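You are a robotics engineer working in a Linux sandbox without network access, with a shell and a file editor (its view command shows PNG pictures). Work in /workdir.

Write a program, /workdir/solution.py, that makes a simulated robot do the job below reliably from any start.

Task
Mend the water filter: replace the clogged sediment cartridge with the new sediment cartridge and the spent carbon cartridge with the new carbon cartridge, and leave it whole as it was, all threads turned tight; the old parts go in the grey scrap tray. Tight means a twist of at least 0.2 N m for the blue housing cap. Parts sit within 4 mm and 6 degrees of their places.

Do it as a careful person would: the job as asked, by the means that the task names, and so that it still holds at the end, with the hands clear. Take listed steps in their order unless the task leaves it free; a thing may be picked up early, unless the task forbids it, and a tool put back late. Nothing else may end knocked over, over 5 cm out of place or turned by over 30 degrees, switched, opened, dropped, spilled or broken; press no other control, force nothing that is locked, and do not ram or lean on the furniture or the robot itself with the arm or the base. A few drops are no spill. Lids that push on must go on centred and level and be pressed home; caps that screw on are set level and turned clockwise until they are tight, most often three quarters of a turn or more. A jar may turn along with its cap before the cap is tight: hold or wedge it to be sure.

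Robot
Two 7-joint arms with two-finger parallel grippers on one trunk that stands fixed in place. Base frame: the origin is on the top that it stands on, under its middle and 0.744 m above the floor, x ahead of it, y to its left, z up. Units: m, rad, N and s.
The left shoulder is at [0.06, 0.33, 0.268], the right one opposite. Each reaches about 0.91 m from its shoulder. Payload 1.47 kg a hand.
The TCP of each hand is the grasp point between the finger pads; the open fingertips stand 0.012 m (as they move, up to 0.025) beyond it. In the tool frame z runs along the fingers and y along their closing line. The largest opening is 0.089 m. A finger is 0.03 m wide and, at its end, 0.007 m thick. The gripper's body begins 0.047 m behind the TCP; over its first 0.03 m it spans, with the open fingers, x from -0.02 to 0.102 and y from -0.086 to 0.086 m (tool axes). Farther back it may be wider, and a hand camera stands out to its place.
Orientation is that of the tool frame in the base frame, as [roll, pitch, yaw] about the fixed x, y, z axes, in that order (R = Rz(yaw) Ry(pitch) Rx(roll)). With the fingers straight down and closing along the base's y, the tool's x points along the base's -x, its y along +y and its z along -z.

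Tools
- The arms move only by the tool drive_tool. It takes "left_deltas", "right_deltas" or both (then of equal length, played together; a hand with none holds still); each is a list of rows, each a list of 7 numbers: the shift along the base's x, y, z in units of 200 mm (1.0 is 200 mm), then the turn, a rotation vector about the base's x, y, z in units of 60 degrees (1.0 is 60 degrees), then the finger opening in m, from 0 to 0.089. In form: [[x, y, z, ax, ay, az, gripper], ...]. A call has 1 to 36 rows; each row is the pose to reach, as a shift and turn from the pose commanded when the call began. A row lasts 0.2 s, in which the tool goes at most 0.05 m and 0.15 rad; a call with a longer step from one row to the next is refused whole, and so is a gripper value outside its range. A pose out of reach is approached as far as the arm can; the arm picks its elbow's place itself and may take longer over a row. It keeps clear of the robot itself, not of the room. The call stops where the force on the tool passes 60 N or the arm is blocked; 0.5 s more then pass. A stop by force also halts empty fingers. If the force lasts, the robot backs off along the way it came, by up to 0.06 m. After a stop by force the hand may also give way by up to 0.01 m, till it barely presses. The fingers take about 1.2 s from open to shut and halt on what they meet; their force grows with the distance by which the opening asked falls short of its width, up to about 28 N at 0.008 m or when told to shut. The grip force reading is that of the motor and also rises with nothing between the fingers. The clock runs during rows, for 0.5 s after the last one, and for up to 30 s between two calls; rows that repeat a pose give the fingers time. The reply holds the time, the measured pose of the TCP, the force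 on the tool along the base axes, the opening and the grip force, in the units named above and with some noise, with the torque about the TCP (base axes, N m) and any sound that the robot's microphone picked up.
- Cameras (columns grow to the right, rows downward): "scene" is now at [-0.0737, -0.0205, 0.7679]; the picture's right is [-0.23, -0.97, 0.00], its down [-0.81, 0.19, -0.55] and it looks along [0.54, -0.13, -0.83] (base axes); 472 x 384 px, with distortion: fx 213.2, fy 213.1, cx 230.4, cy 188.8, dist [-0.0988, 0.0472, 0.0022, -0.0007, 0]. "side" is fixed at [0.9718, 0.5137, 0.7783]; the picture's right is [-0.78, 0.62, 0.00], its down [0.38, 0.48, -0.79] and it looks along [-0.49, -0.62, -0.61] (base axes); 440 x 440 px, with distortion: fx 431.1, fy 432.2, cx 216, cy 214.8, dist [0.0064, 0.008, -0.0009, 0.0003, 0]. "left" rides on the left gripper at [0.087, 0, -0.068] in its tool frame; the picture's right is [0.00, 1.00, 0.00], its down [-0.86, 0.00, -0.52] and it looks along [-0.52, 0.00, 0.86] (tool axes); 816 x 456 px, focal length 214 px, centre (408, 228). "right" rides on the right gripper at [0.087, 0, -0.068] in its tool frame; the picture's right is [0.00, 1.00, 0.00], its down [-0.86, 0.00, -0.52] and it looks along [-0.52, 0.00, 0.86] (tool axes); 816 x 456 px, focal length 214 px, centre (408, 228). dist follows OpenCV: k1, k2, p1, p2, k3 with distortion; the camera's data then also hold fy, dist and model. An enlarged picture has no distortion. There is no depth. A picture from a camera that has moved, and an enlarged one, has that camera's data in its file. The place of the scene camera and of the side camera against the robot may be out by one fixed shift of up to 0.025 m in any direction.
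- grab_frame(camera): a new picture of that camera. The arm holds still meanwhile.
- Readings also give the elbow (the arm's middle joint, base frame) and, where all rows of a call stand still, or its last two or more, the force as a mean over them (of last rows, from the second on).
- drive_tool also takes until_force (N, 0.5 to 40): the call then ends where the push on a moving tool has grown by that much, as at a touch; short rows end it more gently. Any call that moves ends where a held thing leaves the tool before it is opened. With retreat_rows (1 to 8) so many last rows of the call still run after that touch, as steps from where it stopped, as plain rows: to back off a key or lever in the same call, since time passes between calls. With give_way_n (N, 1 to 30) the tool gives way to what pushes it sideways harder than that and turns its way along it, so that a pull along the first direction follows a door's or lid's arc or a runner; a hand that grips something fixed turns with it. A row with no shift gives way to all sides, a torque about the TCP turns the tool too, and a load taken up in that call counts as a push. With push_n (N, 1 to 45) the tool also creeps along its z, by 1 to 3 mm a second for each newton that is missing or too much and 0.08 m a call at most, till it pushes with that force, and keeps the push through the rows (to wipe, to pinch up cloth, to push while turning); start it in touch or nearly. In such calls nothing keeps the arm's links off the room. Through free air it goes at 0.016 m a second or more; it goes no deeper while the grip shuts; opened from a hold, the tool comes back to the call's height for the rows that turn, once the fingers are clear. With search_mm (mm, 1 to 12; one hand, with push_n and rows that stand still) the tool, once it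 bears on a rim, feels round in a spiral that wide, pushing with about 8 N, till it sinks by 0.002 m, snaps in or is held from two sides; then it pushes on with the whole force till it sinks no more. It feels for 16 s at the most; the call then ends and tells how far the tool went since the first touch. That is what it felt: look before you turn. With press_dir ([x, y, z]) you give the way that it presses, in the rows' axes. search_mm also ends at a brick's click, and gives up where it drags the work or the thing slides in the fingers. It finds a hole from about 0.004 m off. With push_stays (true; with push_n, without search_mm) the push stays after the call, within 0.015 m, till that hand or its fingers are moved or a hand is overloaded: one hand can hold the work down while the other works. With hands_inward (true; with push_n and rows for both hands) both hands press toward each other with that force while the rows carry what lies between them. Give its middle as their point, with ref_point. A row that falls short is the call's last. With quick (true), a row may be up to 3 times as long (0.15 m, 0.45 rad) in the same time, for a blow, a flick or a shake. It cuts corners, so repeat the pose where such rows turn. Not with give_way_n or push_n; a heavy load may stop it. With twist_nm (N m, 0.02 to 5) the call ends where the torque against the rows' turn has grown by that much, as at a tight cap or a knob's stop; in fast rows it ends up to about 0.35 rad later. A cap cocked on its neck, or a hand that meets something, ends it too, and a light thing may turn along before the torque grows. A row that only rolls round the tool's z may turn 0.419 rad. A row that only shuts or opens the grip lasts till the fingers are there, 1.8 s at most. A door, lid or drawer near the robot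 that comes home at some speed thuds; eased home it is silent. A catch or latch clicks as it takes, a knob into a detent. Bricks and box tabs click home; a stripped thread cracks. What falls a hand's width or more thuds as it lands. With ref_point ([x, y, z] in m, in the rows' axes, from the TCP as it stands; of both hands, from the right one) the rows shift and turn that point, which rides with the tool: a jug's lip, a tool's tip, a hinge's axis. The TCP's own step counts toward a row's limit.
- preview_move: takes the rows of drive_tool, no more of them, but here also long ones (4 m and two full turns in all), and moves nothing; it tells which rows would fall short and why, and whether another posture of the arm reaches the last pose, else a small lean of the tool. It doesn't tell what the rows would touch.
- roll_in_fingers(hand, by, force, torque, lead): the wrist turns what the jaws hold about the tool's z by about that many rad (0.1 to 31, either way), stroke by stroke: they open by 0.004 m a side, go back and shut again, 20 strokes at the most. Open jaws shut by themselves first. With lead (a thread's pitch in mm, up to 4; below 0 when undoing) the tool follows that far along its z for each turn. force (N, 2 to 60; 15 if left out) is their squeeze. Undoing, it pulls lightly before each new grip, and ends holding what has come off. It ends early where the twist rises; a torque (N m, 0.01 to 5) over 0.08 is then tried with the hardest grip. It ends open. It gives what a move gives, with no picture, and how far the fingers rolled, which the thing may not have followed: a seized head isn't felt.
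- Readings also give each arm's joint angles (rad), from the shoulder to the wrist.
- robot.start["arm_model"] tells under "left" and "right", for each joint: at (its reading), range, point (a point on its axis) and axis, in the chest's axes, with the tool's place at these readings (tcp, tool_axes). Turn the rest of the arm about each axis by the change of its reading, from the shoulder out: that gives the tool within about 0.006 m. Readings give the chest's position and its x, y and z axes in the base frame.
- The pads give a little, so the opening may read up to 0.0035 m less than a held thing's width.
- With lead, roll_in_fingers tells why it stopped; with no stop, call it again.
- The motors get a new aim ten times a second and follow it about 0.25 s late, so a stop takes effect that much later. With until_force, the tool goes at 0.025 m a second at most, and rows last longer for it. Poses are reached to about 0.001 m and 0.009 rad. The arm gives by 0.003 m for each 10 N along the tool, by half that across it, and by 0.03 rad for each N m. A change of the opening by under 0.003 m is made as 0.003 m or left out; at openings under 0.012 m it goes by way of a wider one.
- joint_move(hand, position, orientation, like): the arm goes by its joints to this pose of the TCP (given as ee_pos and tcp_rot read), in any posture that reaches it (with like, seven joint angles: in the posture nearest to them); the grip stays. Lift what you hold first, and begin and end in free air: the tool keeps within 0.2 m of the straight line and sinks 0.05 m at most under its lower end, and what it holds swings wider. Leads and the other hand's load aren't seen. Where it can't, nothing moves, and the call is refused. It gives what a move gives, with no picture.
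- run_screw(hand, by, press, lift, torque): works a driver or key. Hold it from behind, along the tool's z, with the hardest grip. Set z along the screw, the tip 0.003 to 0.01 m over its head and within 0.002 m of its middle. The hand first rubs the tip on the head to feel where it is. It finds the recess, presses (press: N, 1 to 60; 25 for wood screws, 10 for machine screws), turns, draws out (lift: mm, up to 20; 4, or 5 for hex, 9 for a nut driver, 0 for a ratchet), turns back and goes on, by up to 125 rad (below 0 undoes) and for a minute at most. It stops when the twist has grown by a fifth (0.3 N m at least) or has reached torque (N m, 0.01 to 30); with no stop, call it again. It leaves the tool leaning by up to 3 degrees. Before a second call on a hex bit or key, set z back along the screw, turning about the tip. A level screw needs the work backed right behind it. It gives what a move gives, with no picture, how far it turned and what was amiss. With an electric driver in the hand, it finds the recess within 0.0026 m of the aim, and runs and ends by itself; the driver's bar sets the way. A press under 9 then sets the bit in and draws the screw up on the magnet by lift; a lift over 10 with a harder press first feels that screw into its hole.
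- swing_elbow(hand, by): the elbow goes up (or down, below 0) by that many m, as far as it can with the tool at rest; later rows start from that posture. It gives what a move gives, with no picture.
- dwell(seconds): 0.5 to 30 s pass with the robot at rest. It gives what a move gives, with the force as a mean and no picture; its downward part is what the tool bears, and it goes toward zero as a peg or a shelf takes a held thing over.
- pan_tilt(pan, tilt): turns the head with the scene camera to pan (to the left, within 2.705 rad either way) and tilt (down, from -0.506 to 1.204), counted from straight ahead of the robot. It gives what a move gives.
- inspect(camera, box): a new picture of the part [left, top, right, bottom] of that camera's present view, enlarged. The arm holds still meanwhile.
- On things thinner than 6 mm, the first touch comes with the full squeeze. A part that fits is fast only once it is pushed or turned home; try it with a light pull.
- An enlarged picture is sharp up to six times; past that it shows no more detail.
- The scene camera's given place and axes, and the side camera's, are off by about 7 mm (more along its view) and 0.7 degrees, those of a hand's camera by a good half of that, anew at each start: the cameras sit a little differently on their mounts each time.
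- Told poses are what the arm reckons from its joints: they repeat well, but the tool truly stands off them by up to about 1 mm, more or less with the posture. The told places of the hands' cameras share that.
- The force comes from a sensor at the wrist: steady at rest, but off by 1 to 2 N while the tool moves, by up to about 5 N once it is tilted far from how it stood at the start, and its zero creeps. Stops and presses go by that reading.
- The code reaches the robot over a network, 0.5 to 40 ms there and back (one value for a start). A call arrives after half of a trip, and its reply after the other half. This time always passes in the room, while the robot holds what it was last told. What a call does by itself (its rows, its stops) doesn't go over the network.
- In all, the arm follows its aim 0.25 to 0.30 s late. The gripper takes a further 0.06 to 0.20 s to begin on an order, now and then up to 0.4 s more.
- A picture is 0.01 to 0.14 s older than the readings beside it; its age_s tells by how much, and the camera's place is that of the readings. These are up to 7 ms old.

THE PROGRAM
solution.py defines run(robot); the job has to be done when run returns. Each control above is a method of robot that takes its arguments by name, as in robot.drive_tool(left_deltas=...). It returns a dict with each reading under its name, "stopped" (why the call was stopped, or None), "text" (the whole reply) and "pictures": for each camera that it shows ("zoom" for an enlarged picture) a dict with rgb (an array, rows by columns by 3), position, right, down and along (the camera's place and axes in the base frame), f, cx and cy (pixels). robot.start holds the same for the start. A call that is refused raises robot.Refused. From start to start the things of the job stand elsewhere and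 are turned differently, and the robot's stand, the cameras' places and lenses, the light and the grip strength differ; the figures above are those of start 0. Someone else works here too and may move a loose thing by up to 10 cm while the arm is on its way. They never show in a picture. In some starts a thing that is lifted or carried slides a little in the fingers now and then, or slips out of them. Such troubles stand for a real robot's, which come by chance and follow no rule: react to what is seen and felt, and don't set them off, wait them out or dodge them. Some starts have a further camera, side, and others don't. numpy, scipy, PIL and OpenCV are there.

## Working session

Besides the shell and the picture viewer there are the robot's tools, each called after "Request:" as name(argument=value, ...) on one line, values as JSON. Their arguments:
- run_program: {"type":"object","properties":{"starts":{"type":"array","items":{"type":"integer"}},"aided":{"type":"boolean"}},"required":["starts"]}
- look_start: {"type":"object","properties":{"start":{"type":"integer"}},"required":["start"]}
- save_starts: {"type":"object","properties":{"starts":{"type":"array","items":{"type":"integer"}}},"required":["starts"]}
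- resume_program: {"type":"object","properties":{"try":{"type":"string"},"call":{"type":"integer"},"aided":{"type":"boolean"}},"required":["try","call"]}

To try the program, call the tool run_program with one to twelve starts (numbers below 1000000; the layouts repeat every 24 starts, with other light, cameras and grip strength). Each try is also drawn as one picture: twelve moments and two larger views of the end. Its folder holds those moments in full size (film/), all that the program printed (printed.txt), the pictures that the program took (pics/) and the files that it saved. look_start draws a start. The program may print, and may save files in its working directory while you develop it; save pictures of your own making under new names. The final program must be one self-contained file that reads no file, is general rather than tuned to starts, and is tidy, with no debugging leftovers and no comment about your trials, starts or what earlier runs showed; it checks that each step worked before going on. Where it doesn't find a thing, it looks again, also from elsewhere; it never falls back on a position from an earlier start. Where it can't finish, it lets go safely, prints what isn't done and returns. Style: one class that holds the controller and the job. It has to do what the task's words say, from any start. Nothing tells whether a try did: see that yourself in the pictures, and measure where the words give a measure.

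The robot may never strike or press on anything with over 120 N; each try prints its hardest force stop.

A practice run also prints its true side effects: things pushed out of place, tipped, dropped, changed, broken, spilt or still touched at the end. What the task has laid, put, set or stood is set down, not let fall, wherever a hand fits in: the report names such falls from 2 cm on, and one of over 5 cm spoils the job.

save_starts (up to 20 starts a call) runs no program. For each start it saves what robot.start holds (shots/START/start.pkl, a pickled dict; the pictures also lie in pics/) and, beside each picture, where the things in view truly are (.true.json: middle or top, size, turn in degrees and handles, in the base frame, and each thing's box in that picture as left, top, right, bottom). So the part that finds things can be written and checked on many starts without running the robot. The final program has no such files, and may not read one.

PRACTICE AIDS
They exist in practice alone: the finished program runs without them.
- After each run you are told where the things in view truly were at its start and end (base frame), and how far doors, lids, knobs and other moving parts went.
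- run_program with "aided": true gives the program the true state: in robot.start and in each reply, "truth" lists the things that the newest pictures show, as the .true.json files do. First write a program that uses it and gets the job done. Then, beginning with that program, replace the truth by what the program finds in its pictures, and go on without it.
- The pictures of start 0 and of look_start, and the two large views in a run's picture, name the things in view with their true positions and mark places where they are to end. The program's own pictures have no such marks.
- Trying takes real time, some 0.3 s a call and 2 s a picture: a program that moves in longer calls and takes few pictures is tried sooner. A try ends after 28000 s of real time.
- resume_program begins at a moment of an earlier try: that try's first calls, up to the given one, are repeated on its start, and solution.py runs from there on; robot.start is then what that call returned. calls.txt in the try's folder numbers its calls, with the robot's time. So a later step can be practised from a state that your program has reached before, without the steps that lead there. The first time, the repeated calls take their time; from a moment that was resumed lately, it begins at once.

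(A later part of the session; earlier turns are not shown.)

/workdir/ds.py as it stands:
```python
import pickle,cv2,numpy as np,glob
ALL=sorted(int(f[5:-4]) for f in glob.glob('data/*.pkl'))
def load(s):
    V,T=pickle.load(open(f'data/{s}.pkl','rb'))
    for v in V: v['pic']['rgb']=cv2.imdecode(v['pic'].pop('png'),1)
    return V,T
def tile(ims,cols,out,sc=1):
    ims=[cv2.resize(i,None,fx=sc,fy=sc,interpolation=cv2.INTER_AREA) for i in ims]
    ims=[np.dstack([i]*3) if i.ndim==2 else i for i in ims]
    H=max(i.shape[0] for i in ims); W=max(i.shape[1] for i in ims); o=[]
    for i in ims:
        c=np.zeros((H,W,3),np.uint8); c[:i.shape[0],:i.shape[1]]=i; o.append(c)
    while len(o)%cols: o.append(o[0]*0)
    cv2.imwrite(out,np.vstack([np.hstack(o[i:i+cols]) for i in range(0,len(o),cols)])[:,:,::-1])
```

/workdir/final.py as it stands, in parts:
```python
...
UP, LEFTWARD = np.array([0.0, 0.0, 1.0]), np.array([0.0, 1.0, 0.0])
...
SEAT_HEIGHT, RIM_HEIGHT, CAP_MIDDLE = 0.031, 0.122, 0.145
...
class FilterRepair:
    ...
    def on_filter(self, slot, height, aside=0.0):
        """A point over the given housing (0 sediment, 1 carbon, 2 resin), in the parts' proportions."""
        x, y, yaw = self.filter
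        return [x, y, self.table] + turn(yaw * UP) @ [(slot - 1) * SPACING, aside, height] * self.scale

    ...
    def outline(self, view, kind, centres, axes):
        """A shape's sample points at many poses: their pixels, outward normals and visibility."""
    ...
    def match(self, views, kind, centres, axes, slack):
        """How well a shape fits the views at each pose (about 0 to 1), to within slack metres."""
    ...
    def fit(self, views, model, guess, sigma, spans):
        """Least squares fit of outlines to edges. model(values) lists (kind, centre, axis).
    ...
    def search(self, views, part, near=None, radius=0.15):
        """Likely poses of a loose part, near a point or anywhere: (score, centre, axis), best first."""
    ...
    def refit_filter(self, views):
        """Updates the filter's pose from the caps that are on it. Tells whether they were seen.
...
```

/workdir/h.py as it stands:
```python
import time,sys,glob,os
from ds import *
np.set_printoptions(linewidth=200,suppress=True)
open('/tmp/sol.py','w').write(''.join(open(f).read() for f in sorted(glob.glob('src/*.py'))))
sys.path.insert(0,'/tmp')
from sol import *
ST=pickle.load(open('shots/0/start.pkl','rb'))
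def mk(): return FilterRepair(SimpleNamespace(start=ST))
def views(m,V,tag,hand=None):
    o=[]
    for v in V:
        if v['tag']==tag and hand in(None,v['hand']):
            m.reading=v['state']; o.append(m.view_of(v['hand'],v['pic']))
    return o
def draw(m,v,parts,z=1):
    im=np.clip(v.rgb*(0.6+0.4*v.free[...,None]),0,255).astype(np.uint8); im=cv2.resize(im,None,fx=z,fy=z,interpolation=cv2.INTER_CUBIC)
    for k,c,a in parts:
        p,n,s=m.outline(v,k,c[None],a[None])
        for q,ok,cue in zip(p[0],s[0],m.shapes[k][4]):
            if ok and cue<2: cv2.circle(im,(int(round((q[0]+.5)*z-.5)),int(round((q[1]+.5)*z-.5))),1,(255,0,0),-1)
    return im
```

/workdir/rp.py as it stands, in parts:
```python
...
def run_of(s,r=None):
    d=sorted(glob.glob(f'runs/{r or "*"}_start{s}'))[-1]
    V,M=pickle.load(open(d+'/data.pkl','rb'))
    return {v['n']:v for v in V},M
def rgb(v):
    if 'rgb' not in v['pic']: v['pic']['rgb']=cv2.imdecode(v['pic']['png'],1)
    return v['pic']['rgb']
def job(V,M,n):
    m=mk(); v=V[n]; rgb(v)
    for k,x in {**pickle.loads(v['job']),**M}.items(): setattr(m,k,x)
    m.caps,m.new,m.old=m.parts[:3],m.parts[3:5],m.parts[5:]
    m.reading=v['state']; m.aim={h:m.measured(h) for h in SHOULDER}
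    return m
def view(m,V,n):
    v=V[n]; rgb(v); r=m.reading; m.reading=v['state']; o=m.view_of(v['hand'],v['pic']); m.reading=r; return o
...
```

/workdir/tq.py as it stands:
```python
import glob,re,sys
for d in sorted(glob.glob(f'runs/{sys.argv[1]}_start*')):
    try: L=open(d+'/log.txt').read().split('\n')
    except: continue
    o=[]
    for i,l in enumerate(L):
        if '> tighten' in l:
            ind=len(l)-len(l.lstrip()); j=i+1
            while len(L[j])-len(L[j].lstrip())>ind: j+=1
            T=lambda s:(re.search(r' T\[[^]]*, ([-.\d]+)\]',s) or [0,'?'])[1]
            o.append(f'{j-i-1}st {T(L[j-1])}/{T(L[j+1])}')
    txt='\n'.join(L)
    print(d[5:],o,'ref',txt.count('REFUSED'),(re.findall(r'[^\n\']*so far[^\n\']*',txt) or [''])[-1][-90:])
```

```bash
cd /workdir && python3 tq.py 031; grep -n "Trouble\|refit_filter\|> open_housing\|> close_housing\|> unscrew\|> screw\|three stage\|calibrate" runs/031_start271/log.txt | cut -c1-220
```

```text
031_start264 ['14st 0.55/0.0', '12st 0.55/0.0'] ref 0 
031_start265 ['18st 0.5/-0.01', '20st 0.43/-0.01'] ref 0 
031_start266 ['6st 0.63/0.03', '3st 0.54/0.0'] ref 0 
031_start267 ['13st 0.58/0.0', '15st 0.59/0.0'] ref 0 
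031_start268 ['16st 0.6/-0.02', '15st 0.53/-0.02'] ref 0 
031_start269 ['5st 0.58/0.0', '7st 0.52/0.01'] ref 0 
031_start270 ['3st 0.55/0.0', '3st 0.53/0.0'] ref 0 
031_start271 ['5st 0.53/0.0', '4st 0.59/-0.03'] ref 1 
7:  #5 pic TRUE three stage [0.598, 0.004, 0.058]y100t0 new sediment[0.378, -0.468, 0.018]y-10t90 new carbon c[0.509, -0.489, 0.018]y172t90 resin cartri[0.595, 0.084, 0.088]y100t0 blue housing[0.624, -0.083, 0.142]y100t0
25: = calibrate -> True  s1.005 z-0.0047 (6.7s)
116:> open_housing 0
117: > unscrew <sediment housing's cap [ 0.624  -0.0837  0.141 ] [0. 0. 1.]>
125:  = refit_filter -> True [ 0.6067 -0.0016  8.0271]  (1.3s)
129:  = refit_filter -> False [ 0.6067 -0.0016  8.0271]  (1.7s)
131:Trouble: the filter is not where it was.
139: = refit_filter -> True [ 0.6068 -0.0019  8.023 ]  (1.3s)
140:> open_housing 0
141: > unscrew <sediment housing's cap [ 0.6211 -0.0854  0.1425] [0. 0. 1.]>
148:  = refit_filter -> True [ 0.607  -0.0017  8.0275]  (1.3s)
152:  = refit_filter -> False [ 0.607  -0.0017  8.0275]  (2.1s)
154:Trouble: the filter is not where it was.
162: = refit_filter -> True [ 0.6066 -0.0018  8.0258]  (1.6s)
163:> open_housing 0
164: > unscrew <sediment housing's cap [ 0.6211 -0.0852  0.1426] [0. 0. 1.]>
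171:  = refit_filter -> True [ 0.6069 -0.0016  8.026 ]  (1.5s)
175:  = refit_filter -> False [ 0.6069 -0.0016  8.026 ]  (1.8s)
177:Trouble: the filter is not where it was.
185: = refit_filter -> True [ 0.6077 -0.0024  8.019 ]  (1.4s)
186:> open_housing 0
187: > unscrew <sediment housing's cap [ 0.6217 -0.0859  0.1425] [0. 0. 1.]>
194:  = refit_filter -> True [ 0.6069 -0.0018  8.0264]  (1.2s)
198:  = refit_filter -> True [ 0.6077 -0.0018  8.0353]  (2.3s)
236:  #178 pic TRUE three stage [0.597, 0.002, 0.058]y99t0 resin cartri[0.596, 0.081, 0.088]y99t0 blue housing[0.394, -0.034, 0.031]y110t0 blue housing[0.609, -0.002, 0.143]y-136t0 blue housing[0.596, 0.081, 0.142]y99t0 
246:  = refit_filter -> True [ 0.6092 -0.0019  8.0139]  (0.8s)
252:   = refit_filter -> True [ 0.6087 -0.002   8.0192]  (1.4s)
318: = refit_filter -> True [ 0.6065 -0.0057  8.0071]  (0.6s)
320:> close_housing 0
354: > screw <sediment housing's cap [ 0.6194 -0.0894  0.149 ] [0. 0. 1.]>
376: #288 pic TRUE three stage [0.595, -0.001, 0.058]y98t0 new sediment[0.619, -0.089, 0.088]y-82t180 resin cartri[0.596, 0.079, 0.088]y98t0 blue housing[0.618, -0.089, 0.142]y-170t0 blue housing[0.607, -0.005, 0.143]y-1
380: = refit_filter -> True [ 0.6041 -0.0074  7.9882]  (1.0s)
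381:> open_housing 1
382: > unscrew <carbon housing's cap [ 0.6041 -0.0074  0.1438] [0. 0. 1.]>
388:  = refit_filter -> True [ 0.6039 -0.0073  7.9881]  (0.9s)
392:  = refit_filter -> True [ 0.6045 -0.0078  7.9687]  (1.6s)
430:  #333 pic TRUE three stage [0.597, -0.005, 0.058]y102t0 new sediment[0.628, -0.092, 0.088]y-77t180 resin cartri[0.592, 0.074, 0.088]y102t0 blue housing[0.627, -0.092, 0.142]y-166t0 blue housing[0.441, -0.01, 0.031]y
440:  = refit_filter -> True [ 0.6042 -0.0083  8.0669]  (0.9s)
447:   = refit_filter -> True [ 0.6042 -0.0083  8.047 ]  (1.7s)
513: = refit_filter -> True [ 0.6042 -0.0083  8.0655]  (0.5s)
515:> close_housing 1
549: > screw <carbon housing's cap [ 0.6042 -0.0083  0.149 ] [0. 0. 1.]>
570: #442 pic TRUE three stage [0.589, -0.004, 0.058]y99t0 new sediment[0.615, -0.092, 0.088]y-80t180 new carbon c[0.6, -0.009, 0.088]y-134t0 resin cartri[0.588, 0.075, 0.088]y99t0 blue housing[0.614, -0.092, 0.142]y-169
574: = refit_filter -> True [ 0.6009 -0.0079  8.0196]  (1.0s)
```

```bash
cd /workdir && cat rp.py; sed -n 1,30p runs/031_start271/log.txt | cut -c1-260; sed -n 116,135p runs/031_start271/log.txt | cut -c1-260;  sed -n 186,236p runs/031_start271/log.txt | cut -c1-260
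```

```text
from h import *
def run_of(s,r=None):
    d=sorted(glob.glob(f'runs/{r or "*"}_start{s}'))[-1]
    V,M=pickle.load(open(d+'/data.pkl','rb'))
    return {v['n']:v for v in V},M
def rgb(v):
    if 'rgb' not in v['pic']: v['pic']['rgb']=cv2.imdecode(v['pic']['png'],1)
    return v['pic']['rgb']
def job(V,M,n):
    m=mk(); v=V[n]; rgb(v)
    for k,x in {**pickle.loads(v['job']),**M}.items(): setattr(m,k,x)
    m.caps,m.new,m.old=m.parts[:3],m.parts[3:5],m.parts[5:]
    m.reading=v['state']; m.aim={h:m.measured(h) for h in SHOULDER}
    return m
def view(m,V,n):
    v=V[n]; rgb(v); r=m.reading; m.reading=v['state']; o=m.view_of(v['hand'],v['pic']); m.reading=r; return o
def lab(im,t):
    im=im.copy(); cv2.putText(im,str(t),(4,18),0,0.6,(255,255,0),2); return im
if __name__=='__main__':
    s=sys.argv[1]; V,M=run_of(*s.split('@'))
    tile([lab(rgb(V[int(n)]),n) for n in sys.argv[4:]],int(sys.argv[2]),'v/a.png',float(sys.argv[3]))
def sv(s):
    if '@' in s:
        V,M=run_of(*s.split('@')); ns=sorted(V); m=job(V,{},ns[8]); return m,[view(m,V,n) for n in ns[:8]]
    V,T=load(s); m=mk(); m.table=-0.005; return m,views(m,V,'survey')
> survey
 #1 . rJ t2.3 p[0.4241, -0.3357, 0.3754] q[0.62, -0.44, -0.49, 1.98, -0.19, 1.55, -1.12] F[-0.1, -0.1, 0.0] T[0.02, 0.0, 0.0] w0.0889 g0.0 ez0.55   
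 #2 . rJ t4.5 p[0.3841, -0.5288, 0.4231] q[0.18, -0.36, -0.56, 1.77, -0.18, 1.66, 0.18] F[-0.2, 0.1, -0.1] T[-0.02, -0.03, 0.0] w0.0889 g0.0 ez0.56   
 > scan 0.0000
  #3 . lJ t6.6 p[0.3274, 0.0938, 0.3629] q[0.88, -0.41, -0.13, 2.05, -0.04, 1.49, -1.23] F[0.0, -0.1, 0.2] T[0.02, 0.0, 0.0] w0.0889 g0.2 ez0.56   
  #4 . lJ t8.7 p[0.2781, 0.0815, 0.3791] q[0.82, -0.48, 0.02, 2.06, 0.01, 1.56, -0.01] F[0.3, -0.1, -0.3] T[0.02, 0.05, 0.0] w0.0889 g0.0 ez0.55   
  #5 pic TRUE three stage [0.598, 0.004, 0.058]y100t0 new sediment[0.378, -0.468, 0.018]y-10t90 new carbon c[0.509, -0.489, 0.018]y172t90 resin cartri[0.595, 0.084, 0.088]y100t0 blue housing[0.624, -0.083, 0.142]y100t0 blue housing[0.61, 0.0, 0.143]y-135t0 blu
  #6 . lJ t10.3 p[0.5946, 0.1043, 0.3798] q[0.45, 0.0, -0.05, 1.76, -0.0, 0.93, 0.0] F[-1.0, -1.1, -0.3] T[0.15, -0.16, 0.11] w0.0889 g0.0 ez0.56   
  #7 pic TRUE grey scrap t[0.579, 0.29, 0.015]y91t0
  #8 . lJ t11.7 p[0.6077, 0.4457, 0.3797] q[0.11, 0.05, -0.33, 1.65, 0.02, 1.15, -0.02] F[-0.2, -0.2, -0.7] T[0.07, -0.1, 0.02] w0.0889 g0.0 ez0.56   
  #9 pic 
  #10 . lJ t13.7 p[0.4849, 0.4258, 0.4077] q[0.21, -0.4, -0.33, 2.0, -0.17, 1.22, 0.16] F[-0.5, -0.7, -0.4] T[0.11, -0.11, 0.02] w0.0889 g0.0 ez0.56   
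  #11 . lJ t15.0 p[0.3788, 0.4127, 0.3801] q[0.3, -0.85, -0.34, 2.35, -0.36, 1.28, 0.33] F[-0.3, -0.6, -0.3] T[0.12, -0.09, 0.02] w0.0889 g0.0 ez0.50   
  #12 pic 
  #13 . lJ t16.4 p[0.3851, 0.5291, 0.4235] q[0.27, -0.38, -0.62, 1.77, -0.21, 1.67, 0.21] F[-0.1, 0.0, -0.1] T[0.0, -0.02, 0.0] w0.0889 g0.0 ez0.56   
  #14 . rJ t17.8 p[0.3783, -0.4129, 0.3796] q[0.3, -0.85, -0.34, 2.35, -0.36, 1.28, 0.34] F[-0.7, 1.6, -0.8] T[-0.22, -0.14, -0.06] w0.0889 g0.1 ez0.50   
  #15 pic TRUE cartridge bo[0.479, -0.32, 0.002]y85t0
  #16 . rJ t19.2 p[0.4873, -0.4268, 0.3972] q[0.28, -0.4, -0.41, 2.0, -0.16, 1.21, 0.15] F[-0.4, 1.3, -0.9] T[-0.18, -0.1, -0.04] w0.0889 g0.1 ez0.56   
  #17 . rJ t21.2 p[0.6083, -0.4432, 0.3793] q[0.29, 0.05, -0.51, 1.65, 0.03, 1.15, -0.02] F[-0.5, 1.1, -0.9] T[-0.16, -0.1, -0.04] w0.0889 g0.1 ez0.56   
  #18 pic 
  #19 . rJ t22.6 p[0.592, -0.1033, 0.38] q[0.57, -0.0, -0.16, 1.77, -0.01, 0.92, 0.0] F[-0.5, 0.7, -1.6] T[-0.05, -0.17, -0.05] w0.0889 g0.0 ez0.56   
  #20 pic 
  #21 . rJ t24.9 p[0.2792, -0.0816, 0.3797] q[0.82, -0.48, 0.02, 2.06, 0.01, 1.56, -0.01] F[0.1, -0.2, 0.0] T[0.03, 0.0, 0.0] w0.0889 g0.0 ez0.55   
  #22 pic 
 = calibrate -> True  s1.005 z-0.0047 (6.7s)
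 = orient_filter -> None [ 0.6096 -0.0002  8.0241]  (0.0s)
 = find_tray -> solid[0.576 0.284 0.013]   (0.4s)
 = find_leaflet -> [solid[0.195 0.047 0.124],solid[ 0.131  0.058 -0.005]]   (1.8s)
 = search <new carbon cartridge None [0. 0. 1.]> -> [[0.5854,[ 0.5101 -0.4872  0.0155],[0.1284 0.9917 0.    ]],[0.5831,[ 0.5098 -0.4871  0.0158],[0.1318 0.9913 0.    ]],[0.5551,[ 0.51   -0.4874  0.0169],[0.1201 0.9925 0.0222]]..32]   (10.8s)
 = search <new sediment cartridge None [0. 0. 1.]> -> [[0.5592,[ 0.3778 -0.4668  0.0166],[0.1731 0.9849 0.    ]],[0.5302,[ 0.3779 -0.4659  0.0174],[0.167  0.986  0.0004]],[0.3666,[ 0.1148 -0.0958  0.0935],[0.4529 0.1071 0.8851]]..32]   (10.4s)
> open_housing 0
 > unscrew <sediment housing's cap [ 0.624  -0.0837  0.141 ] [0. 0. 1.]>
  #87 . rJ t149.7 p[0.4851, -0.1588, 0.2181] q[0.66, 0.24, 0.02, 1.85, -0.6, 1.5, -0.65] F[-1.2, 2.3, 1.3] T[-0.12, -0.1, 0.09] w0.068 g0.0 ez0.54   
  #88 . rJ t151.4 p[0.5335, -0.1143, 0.2487] q[0.47, -0.1, -0.05, 2.23, 0.06, 0.61, -0.69] F[-0.5, 0.8, -1.4] T[-0.05, -0.16, -0.04] w0.068 g0.1 ez0.56   
  #89 . r t153.0 p[0.5336, -0.1143, 0.2487] q[0.47, -0.1, -0.05, 2.23, 0.06, 0.61, -0.69] F[-0.7, 0.7, -1.6] T[-0.04, -0.17, -0.04] w0.0889 g0.0 ez0.56   
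  #90 pic 
  #91 . rJ t154.3 p[0.5815, -0.0834, 0.2658] q[0.48, 0.19, -0.04, 1.75, 0.03, 1.0, -0.35] F[-0.5, 0.1, -0.9] T[0.0, -0.09, 0.01] w0.0889 g0.0 ez0.55   
  #92 . rJ t155.6 p[0.6072, -0.0674, 0.2723] q[0.44, 0.48, 0.01, 1.28, 0.0, 1.39, 0.0] F[0.0, -0.2, -0.2] T[0.03, -0.01, 0.0] w0.0889 g0.1 ez0.51   
  #93 pic 
  = refit_filter -> True [ 0.6067 -0.0016  8.0271]  (1.3s)
  #94 . rJ t159.0 p[0.6151, -0.076, 0.2486] q[0.43, 0.49, -0.0, 1.32, 0.0, 1.33, 1.14] F[0.2, -0.2, 0.1] T[0.03, 0.02, 0.0] w0.0889 g0.1 ez0.50   
  #95 . rJ t161.0 p[0.6212, -0.085, 0.2247] q[0.44, 0.5, -0.04, 1.37, 0.02, 1.27, 2.28] F[0.7, -0.2, 0.0] T[0.04, 0.05, 0.0] w0.0889 g0.0 ez0.50   
  #97 pic 
  = refit_filter -> False [ 0.6067 -0.0016  8.0271]  (1.7s)
  !! unscrew: the filter is not where it was
Trouble: the filter is not where it was.
> recover
 #98 . rJ t165.2 p[0.5822, -0.0732, 0.2415] q[0.44, 0.22, 0.01, 1.78, 0.04, 0.94, 0.8] F[0.0, 0.0, -1.5] T[0.02, -0.05, 0.02] w0.0889 g0.2 ez0.54   
 #99 . rJ t167.6 p[0.528, -0.0748, 0.2489] q[0.38, -0.06, 0.11, 2.19, 0.08, 0.61, -0.7] F[-0.3, 0.4, -1.6] T[0.0, -0.12, -0.02] w0.0889 g0.0 ez0.56   
 #100 pic 
> open_housing 0
 > unscrew <sediment housing's cap [ 0.6217 -0.0859  0.1425] [0. 0. 1.]>
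  #136 . rJ t216.6 p[0.5784, -0.066, 0.2697] q[0.43, 0.2, 0.04, 1.73, 0.02, 1.01, -0.34] F[-0.2, 0.1, -1.4] T[0.01, -0.07, 0.01] w0.0889 g0.1 ez0.54   
  #137 . rJ t218.1 p[0.5311, -0.1158, 0.249] q[0.38, -0.11, 0.03, 2.24, 0.08, 0.61, -0.7] F[-0.1, 0.5, -1.7] T[-0.02, -0.11, -0.01] w0.0889 g0.1 ez0.56   
  #138 pic 
  #139 . rJ t219.4 p[0.5791, -0.0855, 0.2663] q[0.39, 0.18, 0.04, 1.77, 0.03, 1.0, -0.35] F[-0.1, 0.3, -1.3] T[-0.03, -0.06, 0.0] w0.0889 g0.1 ez0.55   
  #140 . rJ t220.6 p[0.605, -0.0702, 0.2728] q[0.44, 0.46, 0.0, 1.3, -0.0, 1.38, 0.0] F[0.1, -0.3, -0.3] T[0.03, -0.01, 0.01] w0.0889 g0.2 ez0.51   
  #141 pic 
  = refit_filter -> True [ 0.6069 -0.0018  8.0264]  (1.2s)
  #142 . rJ t223.9 p[0.6143, -0.0771, 0.2491] q[0.43, 0.48, -0.01, 1.33, 0.0, 1.33, 1.15] F[0.3, 0.1, -0.3] T[-0.02, 0.03, 0.0] w0.0889 g0.1 ez0.50   
  #143 . rJ t225.9 p[0.6214, -0.0848, 0.2248] q[0.43, 0.5, -0.03, 1.37, 0.02, 1.27, 2.3] F[0.2, -0.1, -0.4] T[0.02, 0.02, 0.0] w0.0889 g0.0 ez0.50   
  #145 pic 
  = refit_filter -> True [ 0.6077 -0.0018  8.0353]  (2.3s)
  #146 . r t229.5 p[0.6225, -0.0849, 0.2248] q[0.43, 0.51, -0.03, 1.36, 0.02, 1.27, 2.29] F[0.1, -0.1, -0.5] T[0.01, -0.01, 0.0] w0.0587 g0.1 ez0.50   
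  #147 . r t231.6 p[0.6226, -0.0852, 0.1845] q[0.43, 0.53, -0.03, 1.44, 0.02, 1.17, 2.29] F[0.1, -0.1, -0.3] T[0.01, 0.0, -0.01] w0.0587 g0.1 ez0.49 {'until_force': 5}  
  #148 . r t233.4 p[0.6227, -0.0852, 0.1854] q[0.43, 0.53, -0.03, 1.44, 0.02, 1.17, 2.29] F[-0.1, -0.2, 0.1] T[0.03, -0.01, -0.01] w0.0416 g27.3 ez0.49   
  #149 . r t235.5 p[0.6237, -0.0853, 0.1854] q[0.4, 0.53, 0.02, 1.44, -0.01, 1.18, 2.01] F[3.8, 1.0, -0.3] T[0.03, 0.04, -0.21] w0.0416 g26.7 ez0.49   
  #150 . r t242.2 p[0.6192, -0.0817, 0.1888] q[-0.12, 0.65, 0.75, 1.42, -0.44, 1.25, -2.06] F[-7.8, 0.2, 1.5] T[-0.01, 0.33, -0.05] w0.0416 g27.0 ez0.48 {'twist_nm': 0.45}  
   #151 . r t243.9 p[0.6174, -0.0821, 0.1885] q[-0.13, 0.63, 0.75, 1.44, -0.43, 1.24, -2.06] F[-3.0, -2.0, -0.3] T[0.11, -0.13, -0.04] w0.0416 g26.9 ez0.48 {'until_force': 4} STOP stopped in row 5 (right hand): the force on the tool changed by as much as was a
   #152 . r t244.6 p[0.6187, -0.0816, 0.1886] q[-0.12, 0.64, 0.75, 1.43, -0.43, 1.25, -2.06] F[-5.5, -3.6, 0.2] T[0.12, 0.06, -0.03] w0.0416 g27.1 ez0.48   
  = comes_away -> False   (0.0s)
  #153 . r t246.5 p[0.6185, -0.0816, 0.1886] q[-0.12, 0.64, 0.75, 1.44, -0.43, 1.24, -2.06] F[0.3, -0.3, -0.5] T[0.04, 0.03, -0.01] w0.0563 g0.0 ez0.48   
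  #154 . r t247.4 p[0.6235, -0.0803, 0.1879] q[-0.1, 0.65, 0.74, 1.41, -0.44, 1.25, -2.05] F[0.2, -0.1, -0.1] T[0.02, 0.02, 0.0] w0.0563 g0.0 ez0.48 {'until_force': 4}  
  #155 . r t250.4 p[0.6232, -0.0805, 0.1877] q[0.44, 0.53, -0.03, 1.43, 0.02, 1.18, 2.04] F[0.2, -0.1, -0.6] T[0.01, 0.02, 0.0] w0.0563 g0.2 ez0.49   
  #156 . r t252.5 p[0.6211, -0.081, 0.1892] q[0.44, 0.52, -0.03, 1.44, 0.02, 1.18, 2.04] F[-6.2, -2.1, 2.6] T[0.06, 0.21, -0.03] w0.0411 g27.3 ez0.49   
  #157 . r t259.4 p[0.6266, -0.0845, 0.1919] q[-0.1, 0.64, 0.72, 1.41, -0.44, 1.25, -2.04] F[5.6, -1.6, -0.8] T[0.02, -0.11, -0.04] w0.0411 g27.3 ez0.48 {'twist_nm': 0.45}  
   #158 . r t261.0 p[0.6262, -0.0847, 0.1919] q[-0.1, 0.64, 0.72, 1.41, -0.44, 1.25, -2.05] F[-0.3, 0.1, -0.9] T[0.03, 0.0, -0.01] w0.0411 g27.4 ez0.48 {'until_force': 4} STOP stopped in row 5 (right hand): the force on the tool changed by as much as was asked
   #159 . r t261.7 p[0.6262, -0.0847, 0.1919] q[-0.1, 0.64, 0.72, 1.41, -0.44, 1.25, -2.04] F[-0.1, -0.3, -0.7] T[0.05, 0.01, -0.01] w0.0411 g27.5 ez0.48   
  = comes_away -> False   (0.0s)
  #160 . r t263.3 p[0.6262, -0.0847, 0.1919] q[-0.1, 0.64, 0.72, 1.41, -0.44, 1.25, -2.04] F[0.0, -0.1, -0.6] T[0.01, -0.01, 0.0] w0.0563 g0.0 ez0.48   
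  #161 . r t264.2 p[0.6232, -0.0853, 0.191] q[-0.11, 0.64, 0.73, 1.42, -0.43, 1.25, -2.05] F[0.4, 0.1, -0.6] T[-0.01, 0.04, 0.01] w0.0563 g0.0 ez0.48 {'until_force': 4}  
  #162 . r t267.2 p[0.6223, -0.0853, 0.1907] q[0.44, 0.52, -0.04, 1.44, 0.02, 1.19, 2.04] F[0.2, -0.2, -0.4] T[0.03, 0.03, 0.0] w0.0563 g0.1 ez0.50   
  #163 . r t269.0 p[0.6239, -0.0854, 0.1909] q[0.44, 0.52, -0.04, 1.44, 0.02, 1.18, 2.04] F[3.5, 0.6, -0.4] T[0.02, 0.04, 0.03] w0.0416 g26.6 ez0.50   
  #164 . r t275.7 p[0.622, -0.0843, 0.1931] q[-0.09, 0.63, 0.7, 1.42, -0.41, 1.25, -2.06] F[-2.4, 2.4, -0.2] T[0.18, 0.17, 0.0] w0.0416 g27.3 ez0.48 {'twist_nm': 0.45}  
   #165 . r t278.1 p[0.6219, -0.0844, 0.1973] q[-0.09, 0.62, 0.7, 1.41, -0.41, 1.25, -2.05] F[0.2, -0.2, -0.6] T[0.02, 0.02, 0.0] w0.0416 g26.9 ez0.48 {'until_force': 4}  
  = comes_away -> True   (0.0s)
  #166 . r t280.0 p[0.6219, -0.0845, 0.2122] q[-0.09, 0.61, 0.71, 1.38, -0.4, 1.29, -2.06] F[0.3, -0.1, -0.9] T[0.01, 0.03, 0.0] w0.0416 g27.1 ez0.48 {'until_force': 7}  
  #167 . r t281.3 p[0.6221, -0.0844, 0.2578] q[-0.06, 0.6, 0.71, 1.27, -0.38, 1.41, -2.08] F[0.0, -0.2, -0.9] T[0.02, -0.01, 0.0] w0.0416 g26.8 ez0.49   
 > set_down [goal[ 0.452 -0.056  0.03 ],goal[0.44  0.004 0.03 ],goal[ 0.404 -0.092  0.03 ]..8]
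   #168 . rJ t282.4 p[0.6179, -0.0838, 0.3379] q[-0.07, 0.46, 0.73, 1.26, -0.39, 1.42, -2.07] F[-0.1, 0.6, -1.3] T[-0.09, -0.04, -0.01] w0.0416 g27.2 ez0.51   
   #169 . rJ t283.6 p[0.5117, -0.0148, 0.2496] q[0.04, 0.22, 0.65, 1.78, -0.23, 1.1, -1.69] F[-0.4, -0.1, -1.3] T[0.0, -0.09, 0.0] w0.0416 g26.9 ez0.54   
   #170 . rJ t284.9 p[0.4033, -0.0309, 0.1541] q[0.06, 0.0, 0.67, 2.29, -0.07, 0.78, -1.31] F[-0.1, 0.2, -1.2] T[-0.02, -0.02, 0.0] w0.0416 g27.2 ez0.56   
   #171 . rJ t285.8 p[0.392, -0.0319, 0.121] q[0.07, 0.09, 0.67, 2.29, -0.08, 0.78, -1.3] F[0.2, 0.0, -0.7] T[-0.01, 0.01, 0.0] w0.0411 g25.9 ez0.56   
  = carry_to -> [[[ 0.392  -0.032   0.0714],z[ 0.  0. -1.]],0.0646]   (0.2s)
   #173 . r t286.5 p[0.3918, -0.0317, 0.1209] q[0.07, 0.09, 0.67, 2.29, -0.08, 0.78, -1.3] F[0.0, -0.2, -0.7] T[0.02, -0.01, 0.0] w0.0411 g25.7 ez0.56   
   #174 . r t288.6 p[0.3917, -0.0321, 0.0827] q[0.16, 0.18, 0.57, 2.32, -0.16, 0.68, -1.25] F[0.0, -0.5, -0.8] T[0.05, -0.01, 0.0] w0.0411 g26.2 ez0.55 {'until_force': 3.5}  
   #175 . r t290.0 p[0.3925, -0.0321, 0.0815] q[0.16, 0.19, 0.57, 2.32, -0.16, 0.68, -1.24] F[0.0, -0.3, 0.1] T[0.0, -0.01, 0.0] w0.0411 g25.3 ez0.55 {'until_force': 3.5} STOP stopped in row 4 (right hand): the force on the tool changed by as much as was asked
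  = lower [[ 0.392  -0.032   0.0714],z[ 0.  0. -1.]] 0.0200 -> 0.0101   (0.0s)
  #176 . r t291.5 p[0.3924, -0.0321, 0.0815] q[0.16, 0.19, 0.57, 2.32, -0.16, 0.68, -1.24] F[0.1, -0.2, -0.5] T[0.03, 0.0, 0.0] w0.0649 g0.0 ez0.55   
  #177 . r t293.0 p[0.3915, -0.0317, 0.1468] q[0.14, 0.03, 0.6, 2.26, -0.03, 0.86, -1.34] F[0.1, -0.1, -0.3] T[0.0, -0.01, -0.01] w0.0649 g0.0 ez0.56   
  #178 pic TRUE three stage [0.597, 0.002, 0.058]y99t0 resin cartri[0.596, 0.081, 0.088]y99t0 blue housing[0.394, -0.034, 0.031]y110t0 blue housing[0.609, -0.002, 0.143]y-136t0 blue housing[0.596, 0.081, 0.142]y99t0 clogged sedi[0.623, -0.086, 0.088]y100t0 spe
```

```bash
cd /workdir && cat h.py | head -60; cat > t34.py <<'E'
from rp import *
V,M=run_of('271','031')
m=job(V,M,97); print(m.mount,m.scale,m.table)
vs=[view(m,V,n) for n in (90,93,97)]
g=m.fit
def f(*a):
    r=g(*a); print(r); return r
m.fit=f
print(m.refit_filter(vs[:2])); print(m.refit_filter(vs))
ims=[]
for v in vs:
    im=cv2.resize(v.rgb.astype(np.uint8),None,fx=2,fy=2,interpolation=cv2.INTER_CUBIC)
    for c in m.caps:
        px,_,seen=m.outline(v,'cap',c.centre[None],UP[None])
        for p,s,k in zip(px[0],seen[0],m.shapes['cap'][4]):
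            if s and k<2: cv2.circle(im,tuple((p*2+1).astype(int).tolist()),1,(255,0,0),-1)
    ims.append(im[100:800,400:1250])
tile(ims,2,'v/a.png',1)
E
python3 t34.py
```

```text
import time,sys,glob,os
from ds import *
np.set_printoptions(linewidth=200,suppress=True)
open('/tmp/sol.py','w').write(''.join(open(f).read() for f in sorted(glob.glob('src/*.py'))))
sys.path.insert(0,'/tmp')
from sol import *
ST=pickle.load(open('shots/0/start.pkl','rb'))
def mk(): return FilterRepair(SimpleNamespace(start=ST))
def views(m,V,tag,hand=None):
    o=[]
    for v in V:
        if v['tag']==tag and hand in(None,v['hand']):
            m.reading=v['state']; o.append(m.view_of(v['hand'],v['pic']))
    return o
def draw(m,v,parts,z=1):
    im=np.clip(v.rgb*(0.6+0.4*v.free[...,None]),0,255).astype(np.uint8); im=cv2.resize(im,None,fx=z,fy=z,interpolation=cv2.INTER_CUBIC)
    for k,c,a in parts:
        p,n,s=m.outline(v,k,c[None],a[None])
        for q,ok,cue in zip(p[0],s[0],m.shapes[k][4]):
            if ok and cue<2: cv2.circle(im,(int(round((q[0]+.5)*z-.5)),int(round((q[1]+.5)*z-.5))),1,(255,0,0),-1)
    return im
{'left': array([-0.00438187,  0.00124855, -0.00187534,  0.00241862,  0.01081573, -0.00373076]), 'right': array([-0.00498357,  0.0034877 ,  0.00035399, -0.00203305,  0.01343386,  0.00380681])} 1.0046295518628878 -0.004653479670955199
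(array([ 0.60676991, -0.0015844 ,  8.02632302,  0.00243582,  0.00256702,  0.00086767]), np.float64(0.4741657027781335))
(array([ 0.60678764, -0.00159761,  8.02638484,  0.00234975,  0.00260776,  0.0010367 ]), np.float64(0.45975220721700916))
True
(array([ 0.60717042, -0.00159002,  8.02969275,  0.00267875,  0.00380007,  0.00099444]), np.float64(0.38969665661192776))
(array([ 0.60716625, -0.0015925 ,  8.02987752,  0.00273072,  0.00380727,  0.00103415]), np.float64(0.39268132259971217))
False
```

View /workdir/v/a.png

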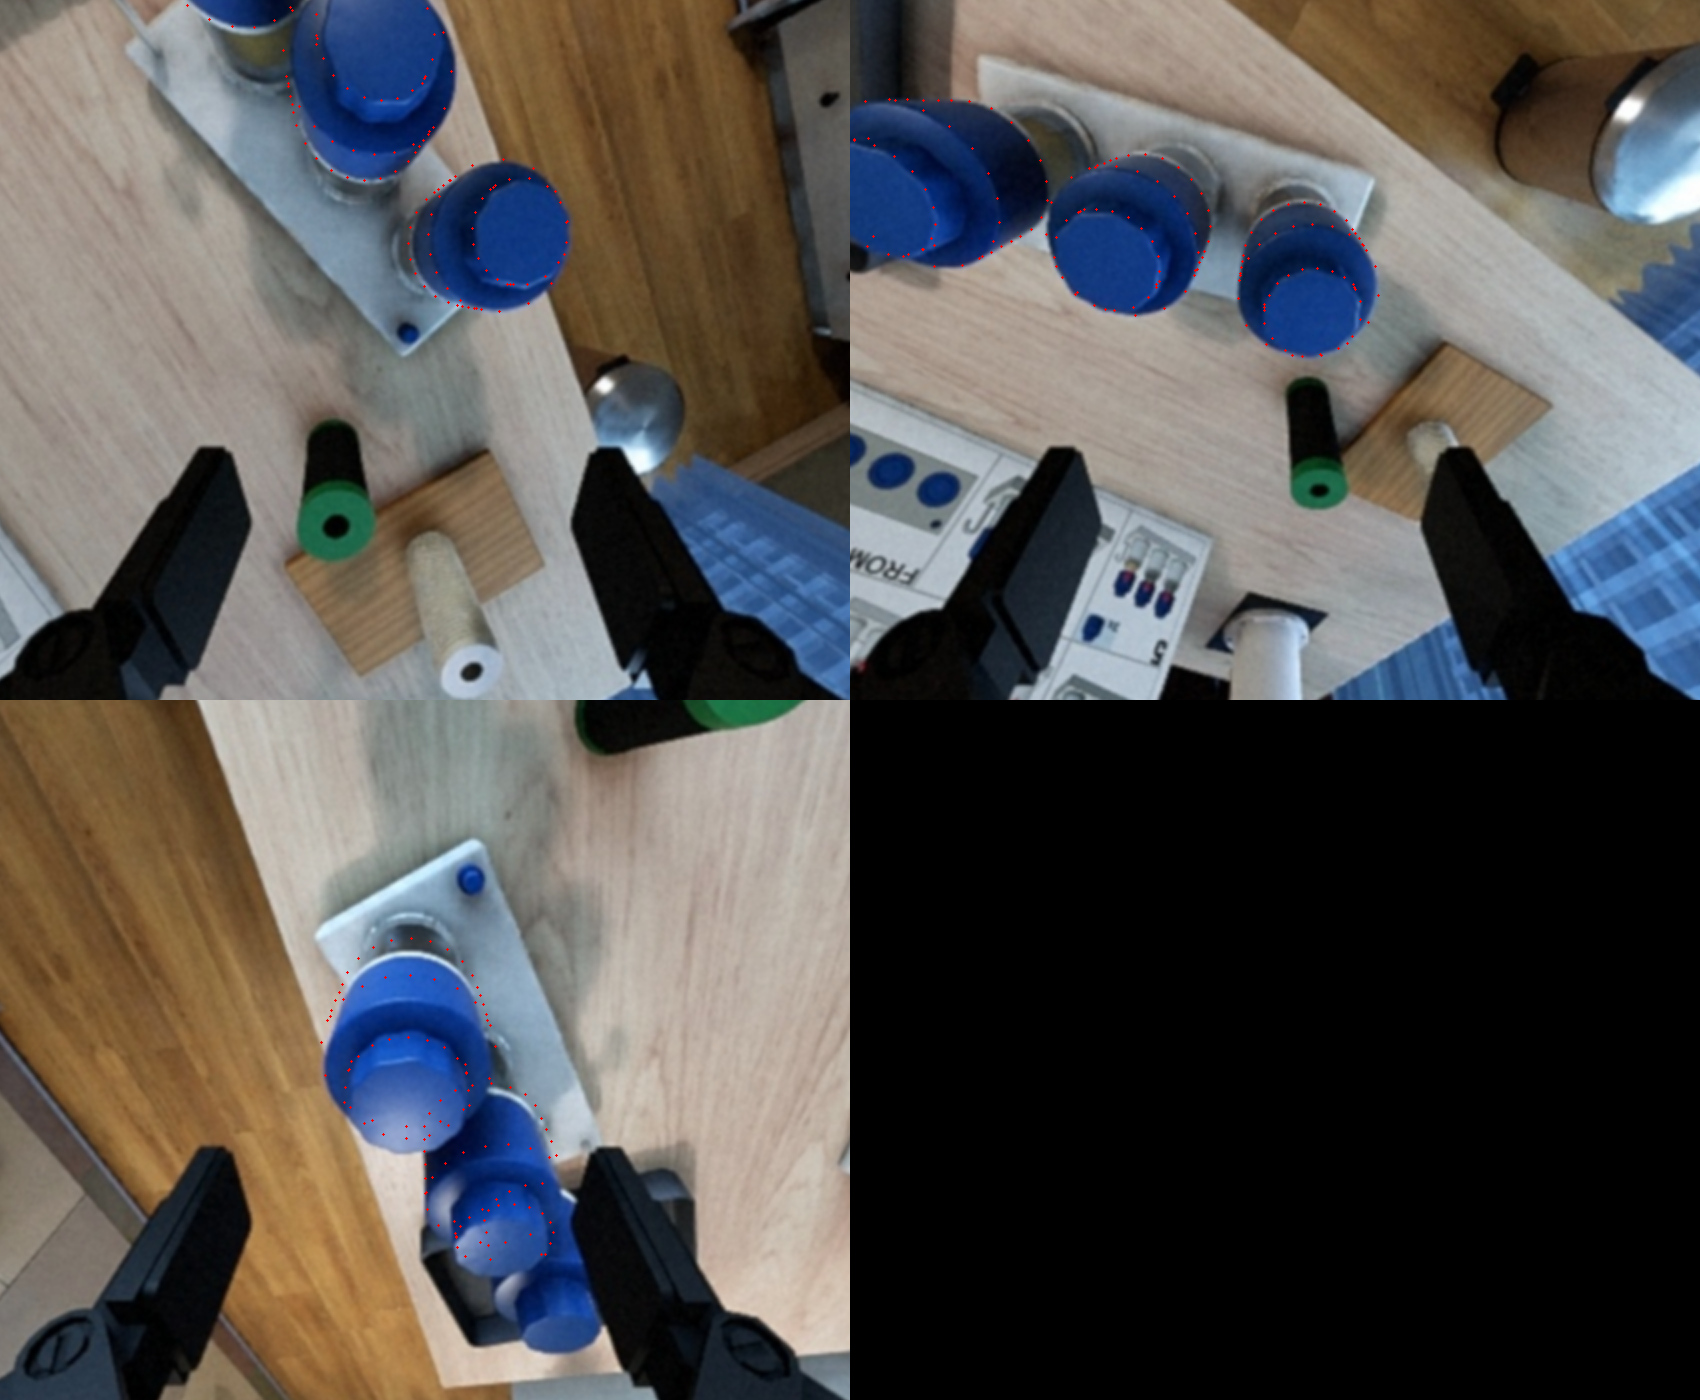

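```bash
cd /workdir && nproc && free -g | head -2 && cat > t35.py <<'E'
from rp import *
import re
from multiprocessing import Pool
def one(d):
    r,s=re.match(r'runs/(\d+)_start(\d+)',d).groups()
    try: V,M=run_of(s,r)
    except Exception: return ''
    L=open(d+'/log.txt').read().split('\n')
    i=[k for k,l in enumerate(L) if '> unscrew' in l]
    if not i: return ''
    ns=[int(re.search(r'#(\d+) pic',l)[1]) for l in L[i[0]:i[0]+40] if ' pic' in l][:3]
    m=job(V,M,ns[2]); vs=[view(m,V,n) for n in ns]
    T=[t for n in ns for t in (V[n]['truth'] or []) if t['name'].startswith('blue')]
    if not T: return ''
    caps=m.caps; h=m.hand; m0=m.mount[h].copy(); t0=m.table; s0=m.scale
    def err():
        p=m.on_filter(0,CAP_MIDDLE); t=min(T,key=lambda t:np.linalg.norm(t['centre']-p)); 
        return np.round((p-t['centre'])*1000,1)
    def model(v):
        m.filter=v[:3]
        if len(v)>6: m.mount[h]=v[6:12]
        if len(v)>12: m.table,m.scale=v[12],float(v[13])
        return [("cap", m.on_filter(c.slot, CAP_MIDDLE + v[3 + c.slot]), UP) for c in caps]
    sig=np.array([0.01, 0.01, 0.1, 0.002, 0.002, 0.001]); g=np.append(m.filter,np.zeros(3))
    o=f'{r}_{s:4s}{h[0]}'
    for nv in (2,3):
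        v,q=m.fit(vs[:nv],model,g,sig,(0.006,0.003,0.002)); model(v); o+=f' q{q:.2f} {err()}'
    v,q=m.fit(vs,model,np.concatenate([g,m0]),np.concatenate([sig,[0.002]*3,[0.005]*3]),(0.006,0.003,0.002)); model(v); o+=f' | q{q:.2f} {err()} dm{np.round((v[6:12]-m0)*1000,0)}'
    return o
ds=[d for r in ('025','027','028','031') for d in sorted(glob.glob(f'runs/{r}_start*'))]
with Pool(4) as p:
    for o in p.imap(one,ds): print(o)
E
python3 t35.py
```

```text
2
               total        used        free      shared  buff/cache   available
Mem:               3           0           3           0           0           3
025_105 r q0.50 [ 0.5  0.3 -1.2] q0.47 [ 0.3  0.2 -1.2] | q0.76 [ 0.4 -1.2 -1.2] dm[-2. -2. -1. -5.  2.  4.]
025_106 r q0.61 [-1.3  0.1 -2.6] q0.65 [-0.7  0.9 -2.6] | q0.74 [-0.3  0.5 -2.6] dm[ 1.  0.  2.  4. -2. -2.]
025_111 r q0.61 [ 1.8  0.5 -4.9] q0.65 [ 2.  -0.4 -4.9] | q0.75 [ 1.8  0.1 -4.9] dm[-2.  1. -0.  1.  8.  3.]
025_135 r q0.76 [ 0.5  0.4 -1.6] q0.78 [ 0.2  0.7 -1.6] | q0.78 [ 0.4  0.6 -1.6] dm[-0. -0.  0. -1.  2.  3.]
025_159 r q0.78 [ 1.2 -0.3 -2.8] q0.78 [ 1.1 -0.3 -2.8] | q0.78 [ 1.1 -0.2 -2.8] dm[-1.  0.  0. -1.  4.  5.]
025_63  r q0.72 [ 0.8  0.4 -2.2] q0.76 [ 0.6  0.7 -2.2] | q0.77 [ 0.7  0.7 -2.2] dm[-0.  0. -0.  0.  3.  4.]
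025_96  r q0.75 [ 0.3 -0.2 -2.4] q0.74 [ 0.2  0.  -2.4] | q0.73 [ 0.2  0.  -2.4] dm[-0. -0. -0. -0.  1.  0.]
027_216 r q0.69 [ 0.  -0.1  2.3] q0.65 [ 0.1 -0.1  2.3] | q0.71 [-0.2 -0.1  2.3] dm[-1.  0.  0.  3. -0. -4.]
027_218 r q0.61 [-0.1 -2.3 -3.9] q0.55 [ 0.1 -2.2 -3.9] | q0.76 [ 0.2 -0.2 -3.9] dm[ 3. -1. -2.  0. -6.  6.]
027_219 r q0.54 [ 0.4 -1.  -1.9] q0.52 [-1.  -0.7 -1.9] | q0.71 [ 0.4  0.8 -1.9] dm[ 1. -3. -1. -2.  1. -4.]
027_220 r q0.71 [ 0.1 -0.9 -2.2] q0.65 [-0.3 -0.8 -2.2] | q0.76 [ 0.  -0.1 -2.2] dm[ 0. -1.  0. -1. -1. -3.]
027_221 r q0.72 [ 0.   0.1 -1.2] q0.73 [-0.2  0.1 -1.2] | q0.72 [-0.3  0.  -1.2] dm[-0. -1. -0. -3.  1.  1.]
027_222 r q0.69 [0.  0.4 1. ] q0.68 [-0.3  0.7  1. ] | q0.75 [-0.1  0.8  1. ] dm[-0. -0. -1. -1.  3.  2.]
027_223 r q0.60 [ 0.1 -2.3 -1.3] q0.55 [ 0.2 -2.2 -1.3] | q0.76 [ 0.7  0.2 -1.3] dm[ 2. -1. -2.  0. -0.  1.]
028_224 r q0.71 [0.4 0.4 2.1] q0.58 [0.  0.6 2.1] | q0.76 [-0.5  0.6  2.1] dm[-0. -0.  1. -1. -2.  8.]
028_225 r q0.79 [ 0.3 -0.2 -0.7] q0.81 [ 0.1 -0.3 -0.7] | q0.83 [ 0.2 -0.4 -0.7] dm[-0. -0.  1.  2.  1. -4.]
028_226 r q0.57 [-1.4 -0.4 -3. ] q0.62 [-0.9  0.6 -3. ] | q0.77 [-0.8 -0.1 -3. ] dm[ 2.  1.  2.  5. -3. -0.]
028_227 r q0.64 [ 0.1 -1.5 -1.1] q0.54 [-0.4 -1.5 -1.1] | q0.70 [-0.2  0.9 -1.1] dm[ 2. -2.  0. -2. -2.  0.]
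028_228 r q0.65 [ 1.1 -1.5 -1. ] q0.47 [ 0.5 -1.6 -1. ] | q0.79 [-0.1 -0.5 -1. ] dm[-0. -2. -2. -4.  2.  6.]
028_229 r q0.73 [ 1.5 -0.2 -0.1] q0.67 [ 1.3 -0.2 -0.1] | q0.73 [ 0.8  0.6 -0.1] dm[ 0. -1. -0. -1. -0. -3.]
028_230 r q0.54 [0.9 0.7 1.5] q0.45 [0.8 0.6 1.5] | q0.75 [-0.2  1.4  1.5] dm[ 0. -1.  1. -1. -1.  3.]
028_231 r q0.80 [ 0.9 -0.   1.3] q0.78 [0.6 0.2 1.3] | q0.79 [0.7 0.2 1.3] dm[-0.  0. -0.  0.  3.  5.]
031_264 r q0.54 [-0.4 -0.2 -0. ] q0.56 [-0.4  0.1 -0. ] | q0.71 [ 0.5 -0.3 -0. ] dm[ 0. -1.  1. -2.  3.  1.]
031_265 r q0.78 [-0.8 -0.3 -2. ] q0.73 [-0.4 -0.  -2. ] | q0.77 [-0.2  0.1 -2. ] dm[ 0. -0.  1. -1. -1. -2.]
031_266 r q0.72 [-0.6 -2.2 -0.1] q0.63 [-0.4 -2.2 -0.1] | q0.80 [ 0.1 -0.3 -0.1] dm[ 2. -1.  0. -1. -3. -0.]
031_267 r q0.74 [-0.8  0.7  1.8] q0.73 [-0.3  0.7  1.8] | q0.82 [0.  0.7 1.8] dm[ 1. -0.  1. -2. -2. -1.]
031_268 r q0.71 [-1.1 -0.7 -1.9] q0.71 [-0.9 -0.7 -1.9] | q0.73 [-0.6 -0.5 -1.9] dm[ 0. -0.  1.  0. -2. -3.]
031_269 r q0.70 [-0.6  0.3 -0.8] q0.71 [-1.   0.3 -0.8] | q0.73 [-1.2  0.1 -0.8] dm[-1. -0.  0. -1.  0.  1.]
031_270 r q0.68 [-0.6  0.8 -4.3] q0.61 [-0.2  0.6 -4.3] | q0.82 [-0.7  0.1 -4.3] dm[-1.  2.  3.  6.  1. -3.]
031_271 r q0.47 [-2.7 -2.  -1. ] q0.39 [-2. -2. -1.] | q0.72 [ 0.1  1.3 -1. ] dm[ 5. -1. -0.  2. -3.  0.]
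```

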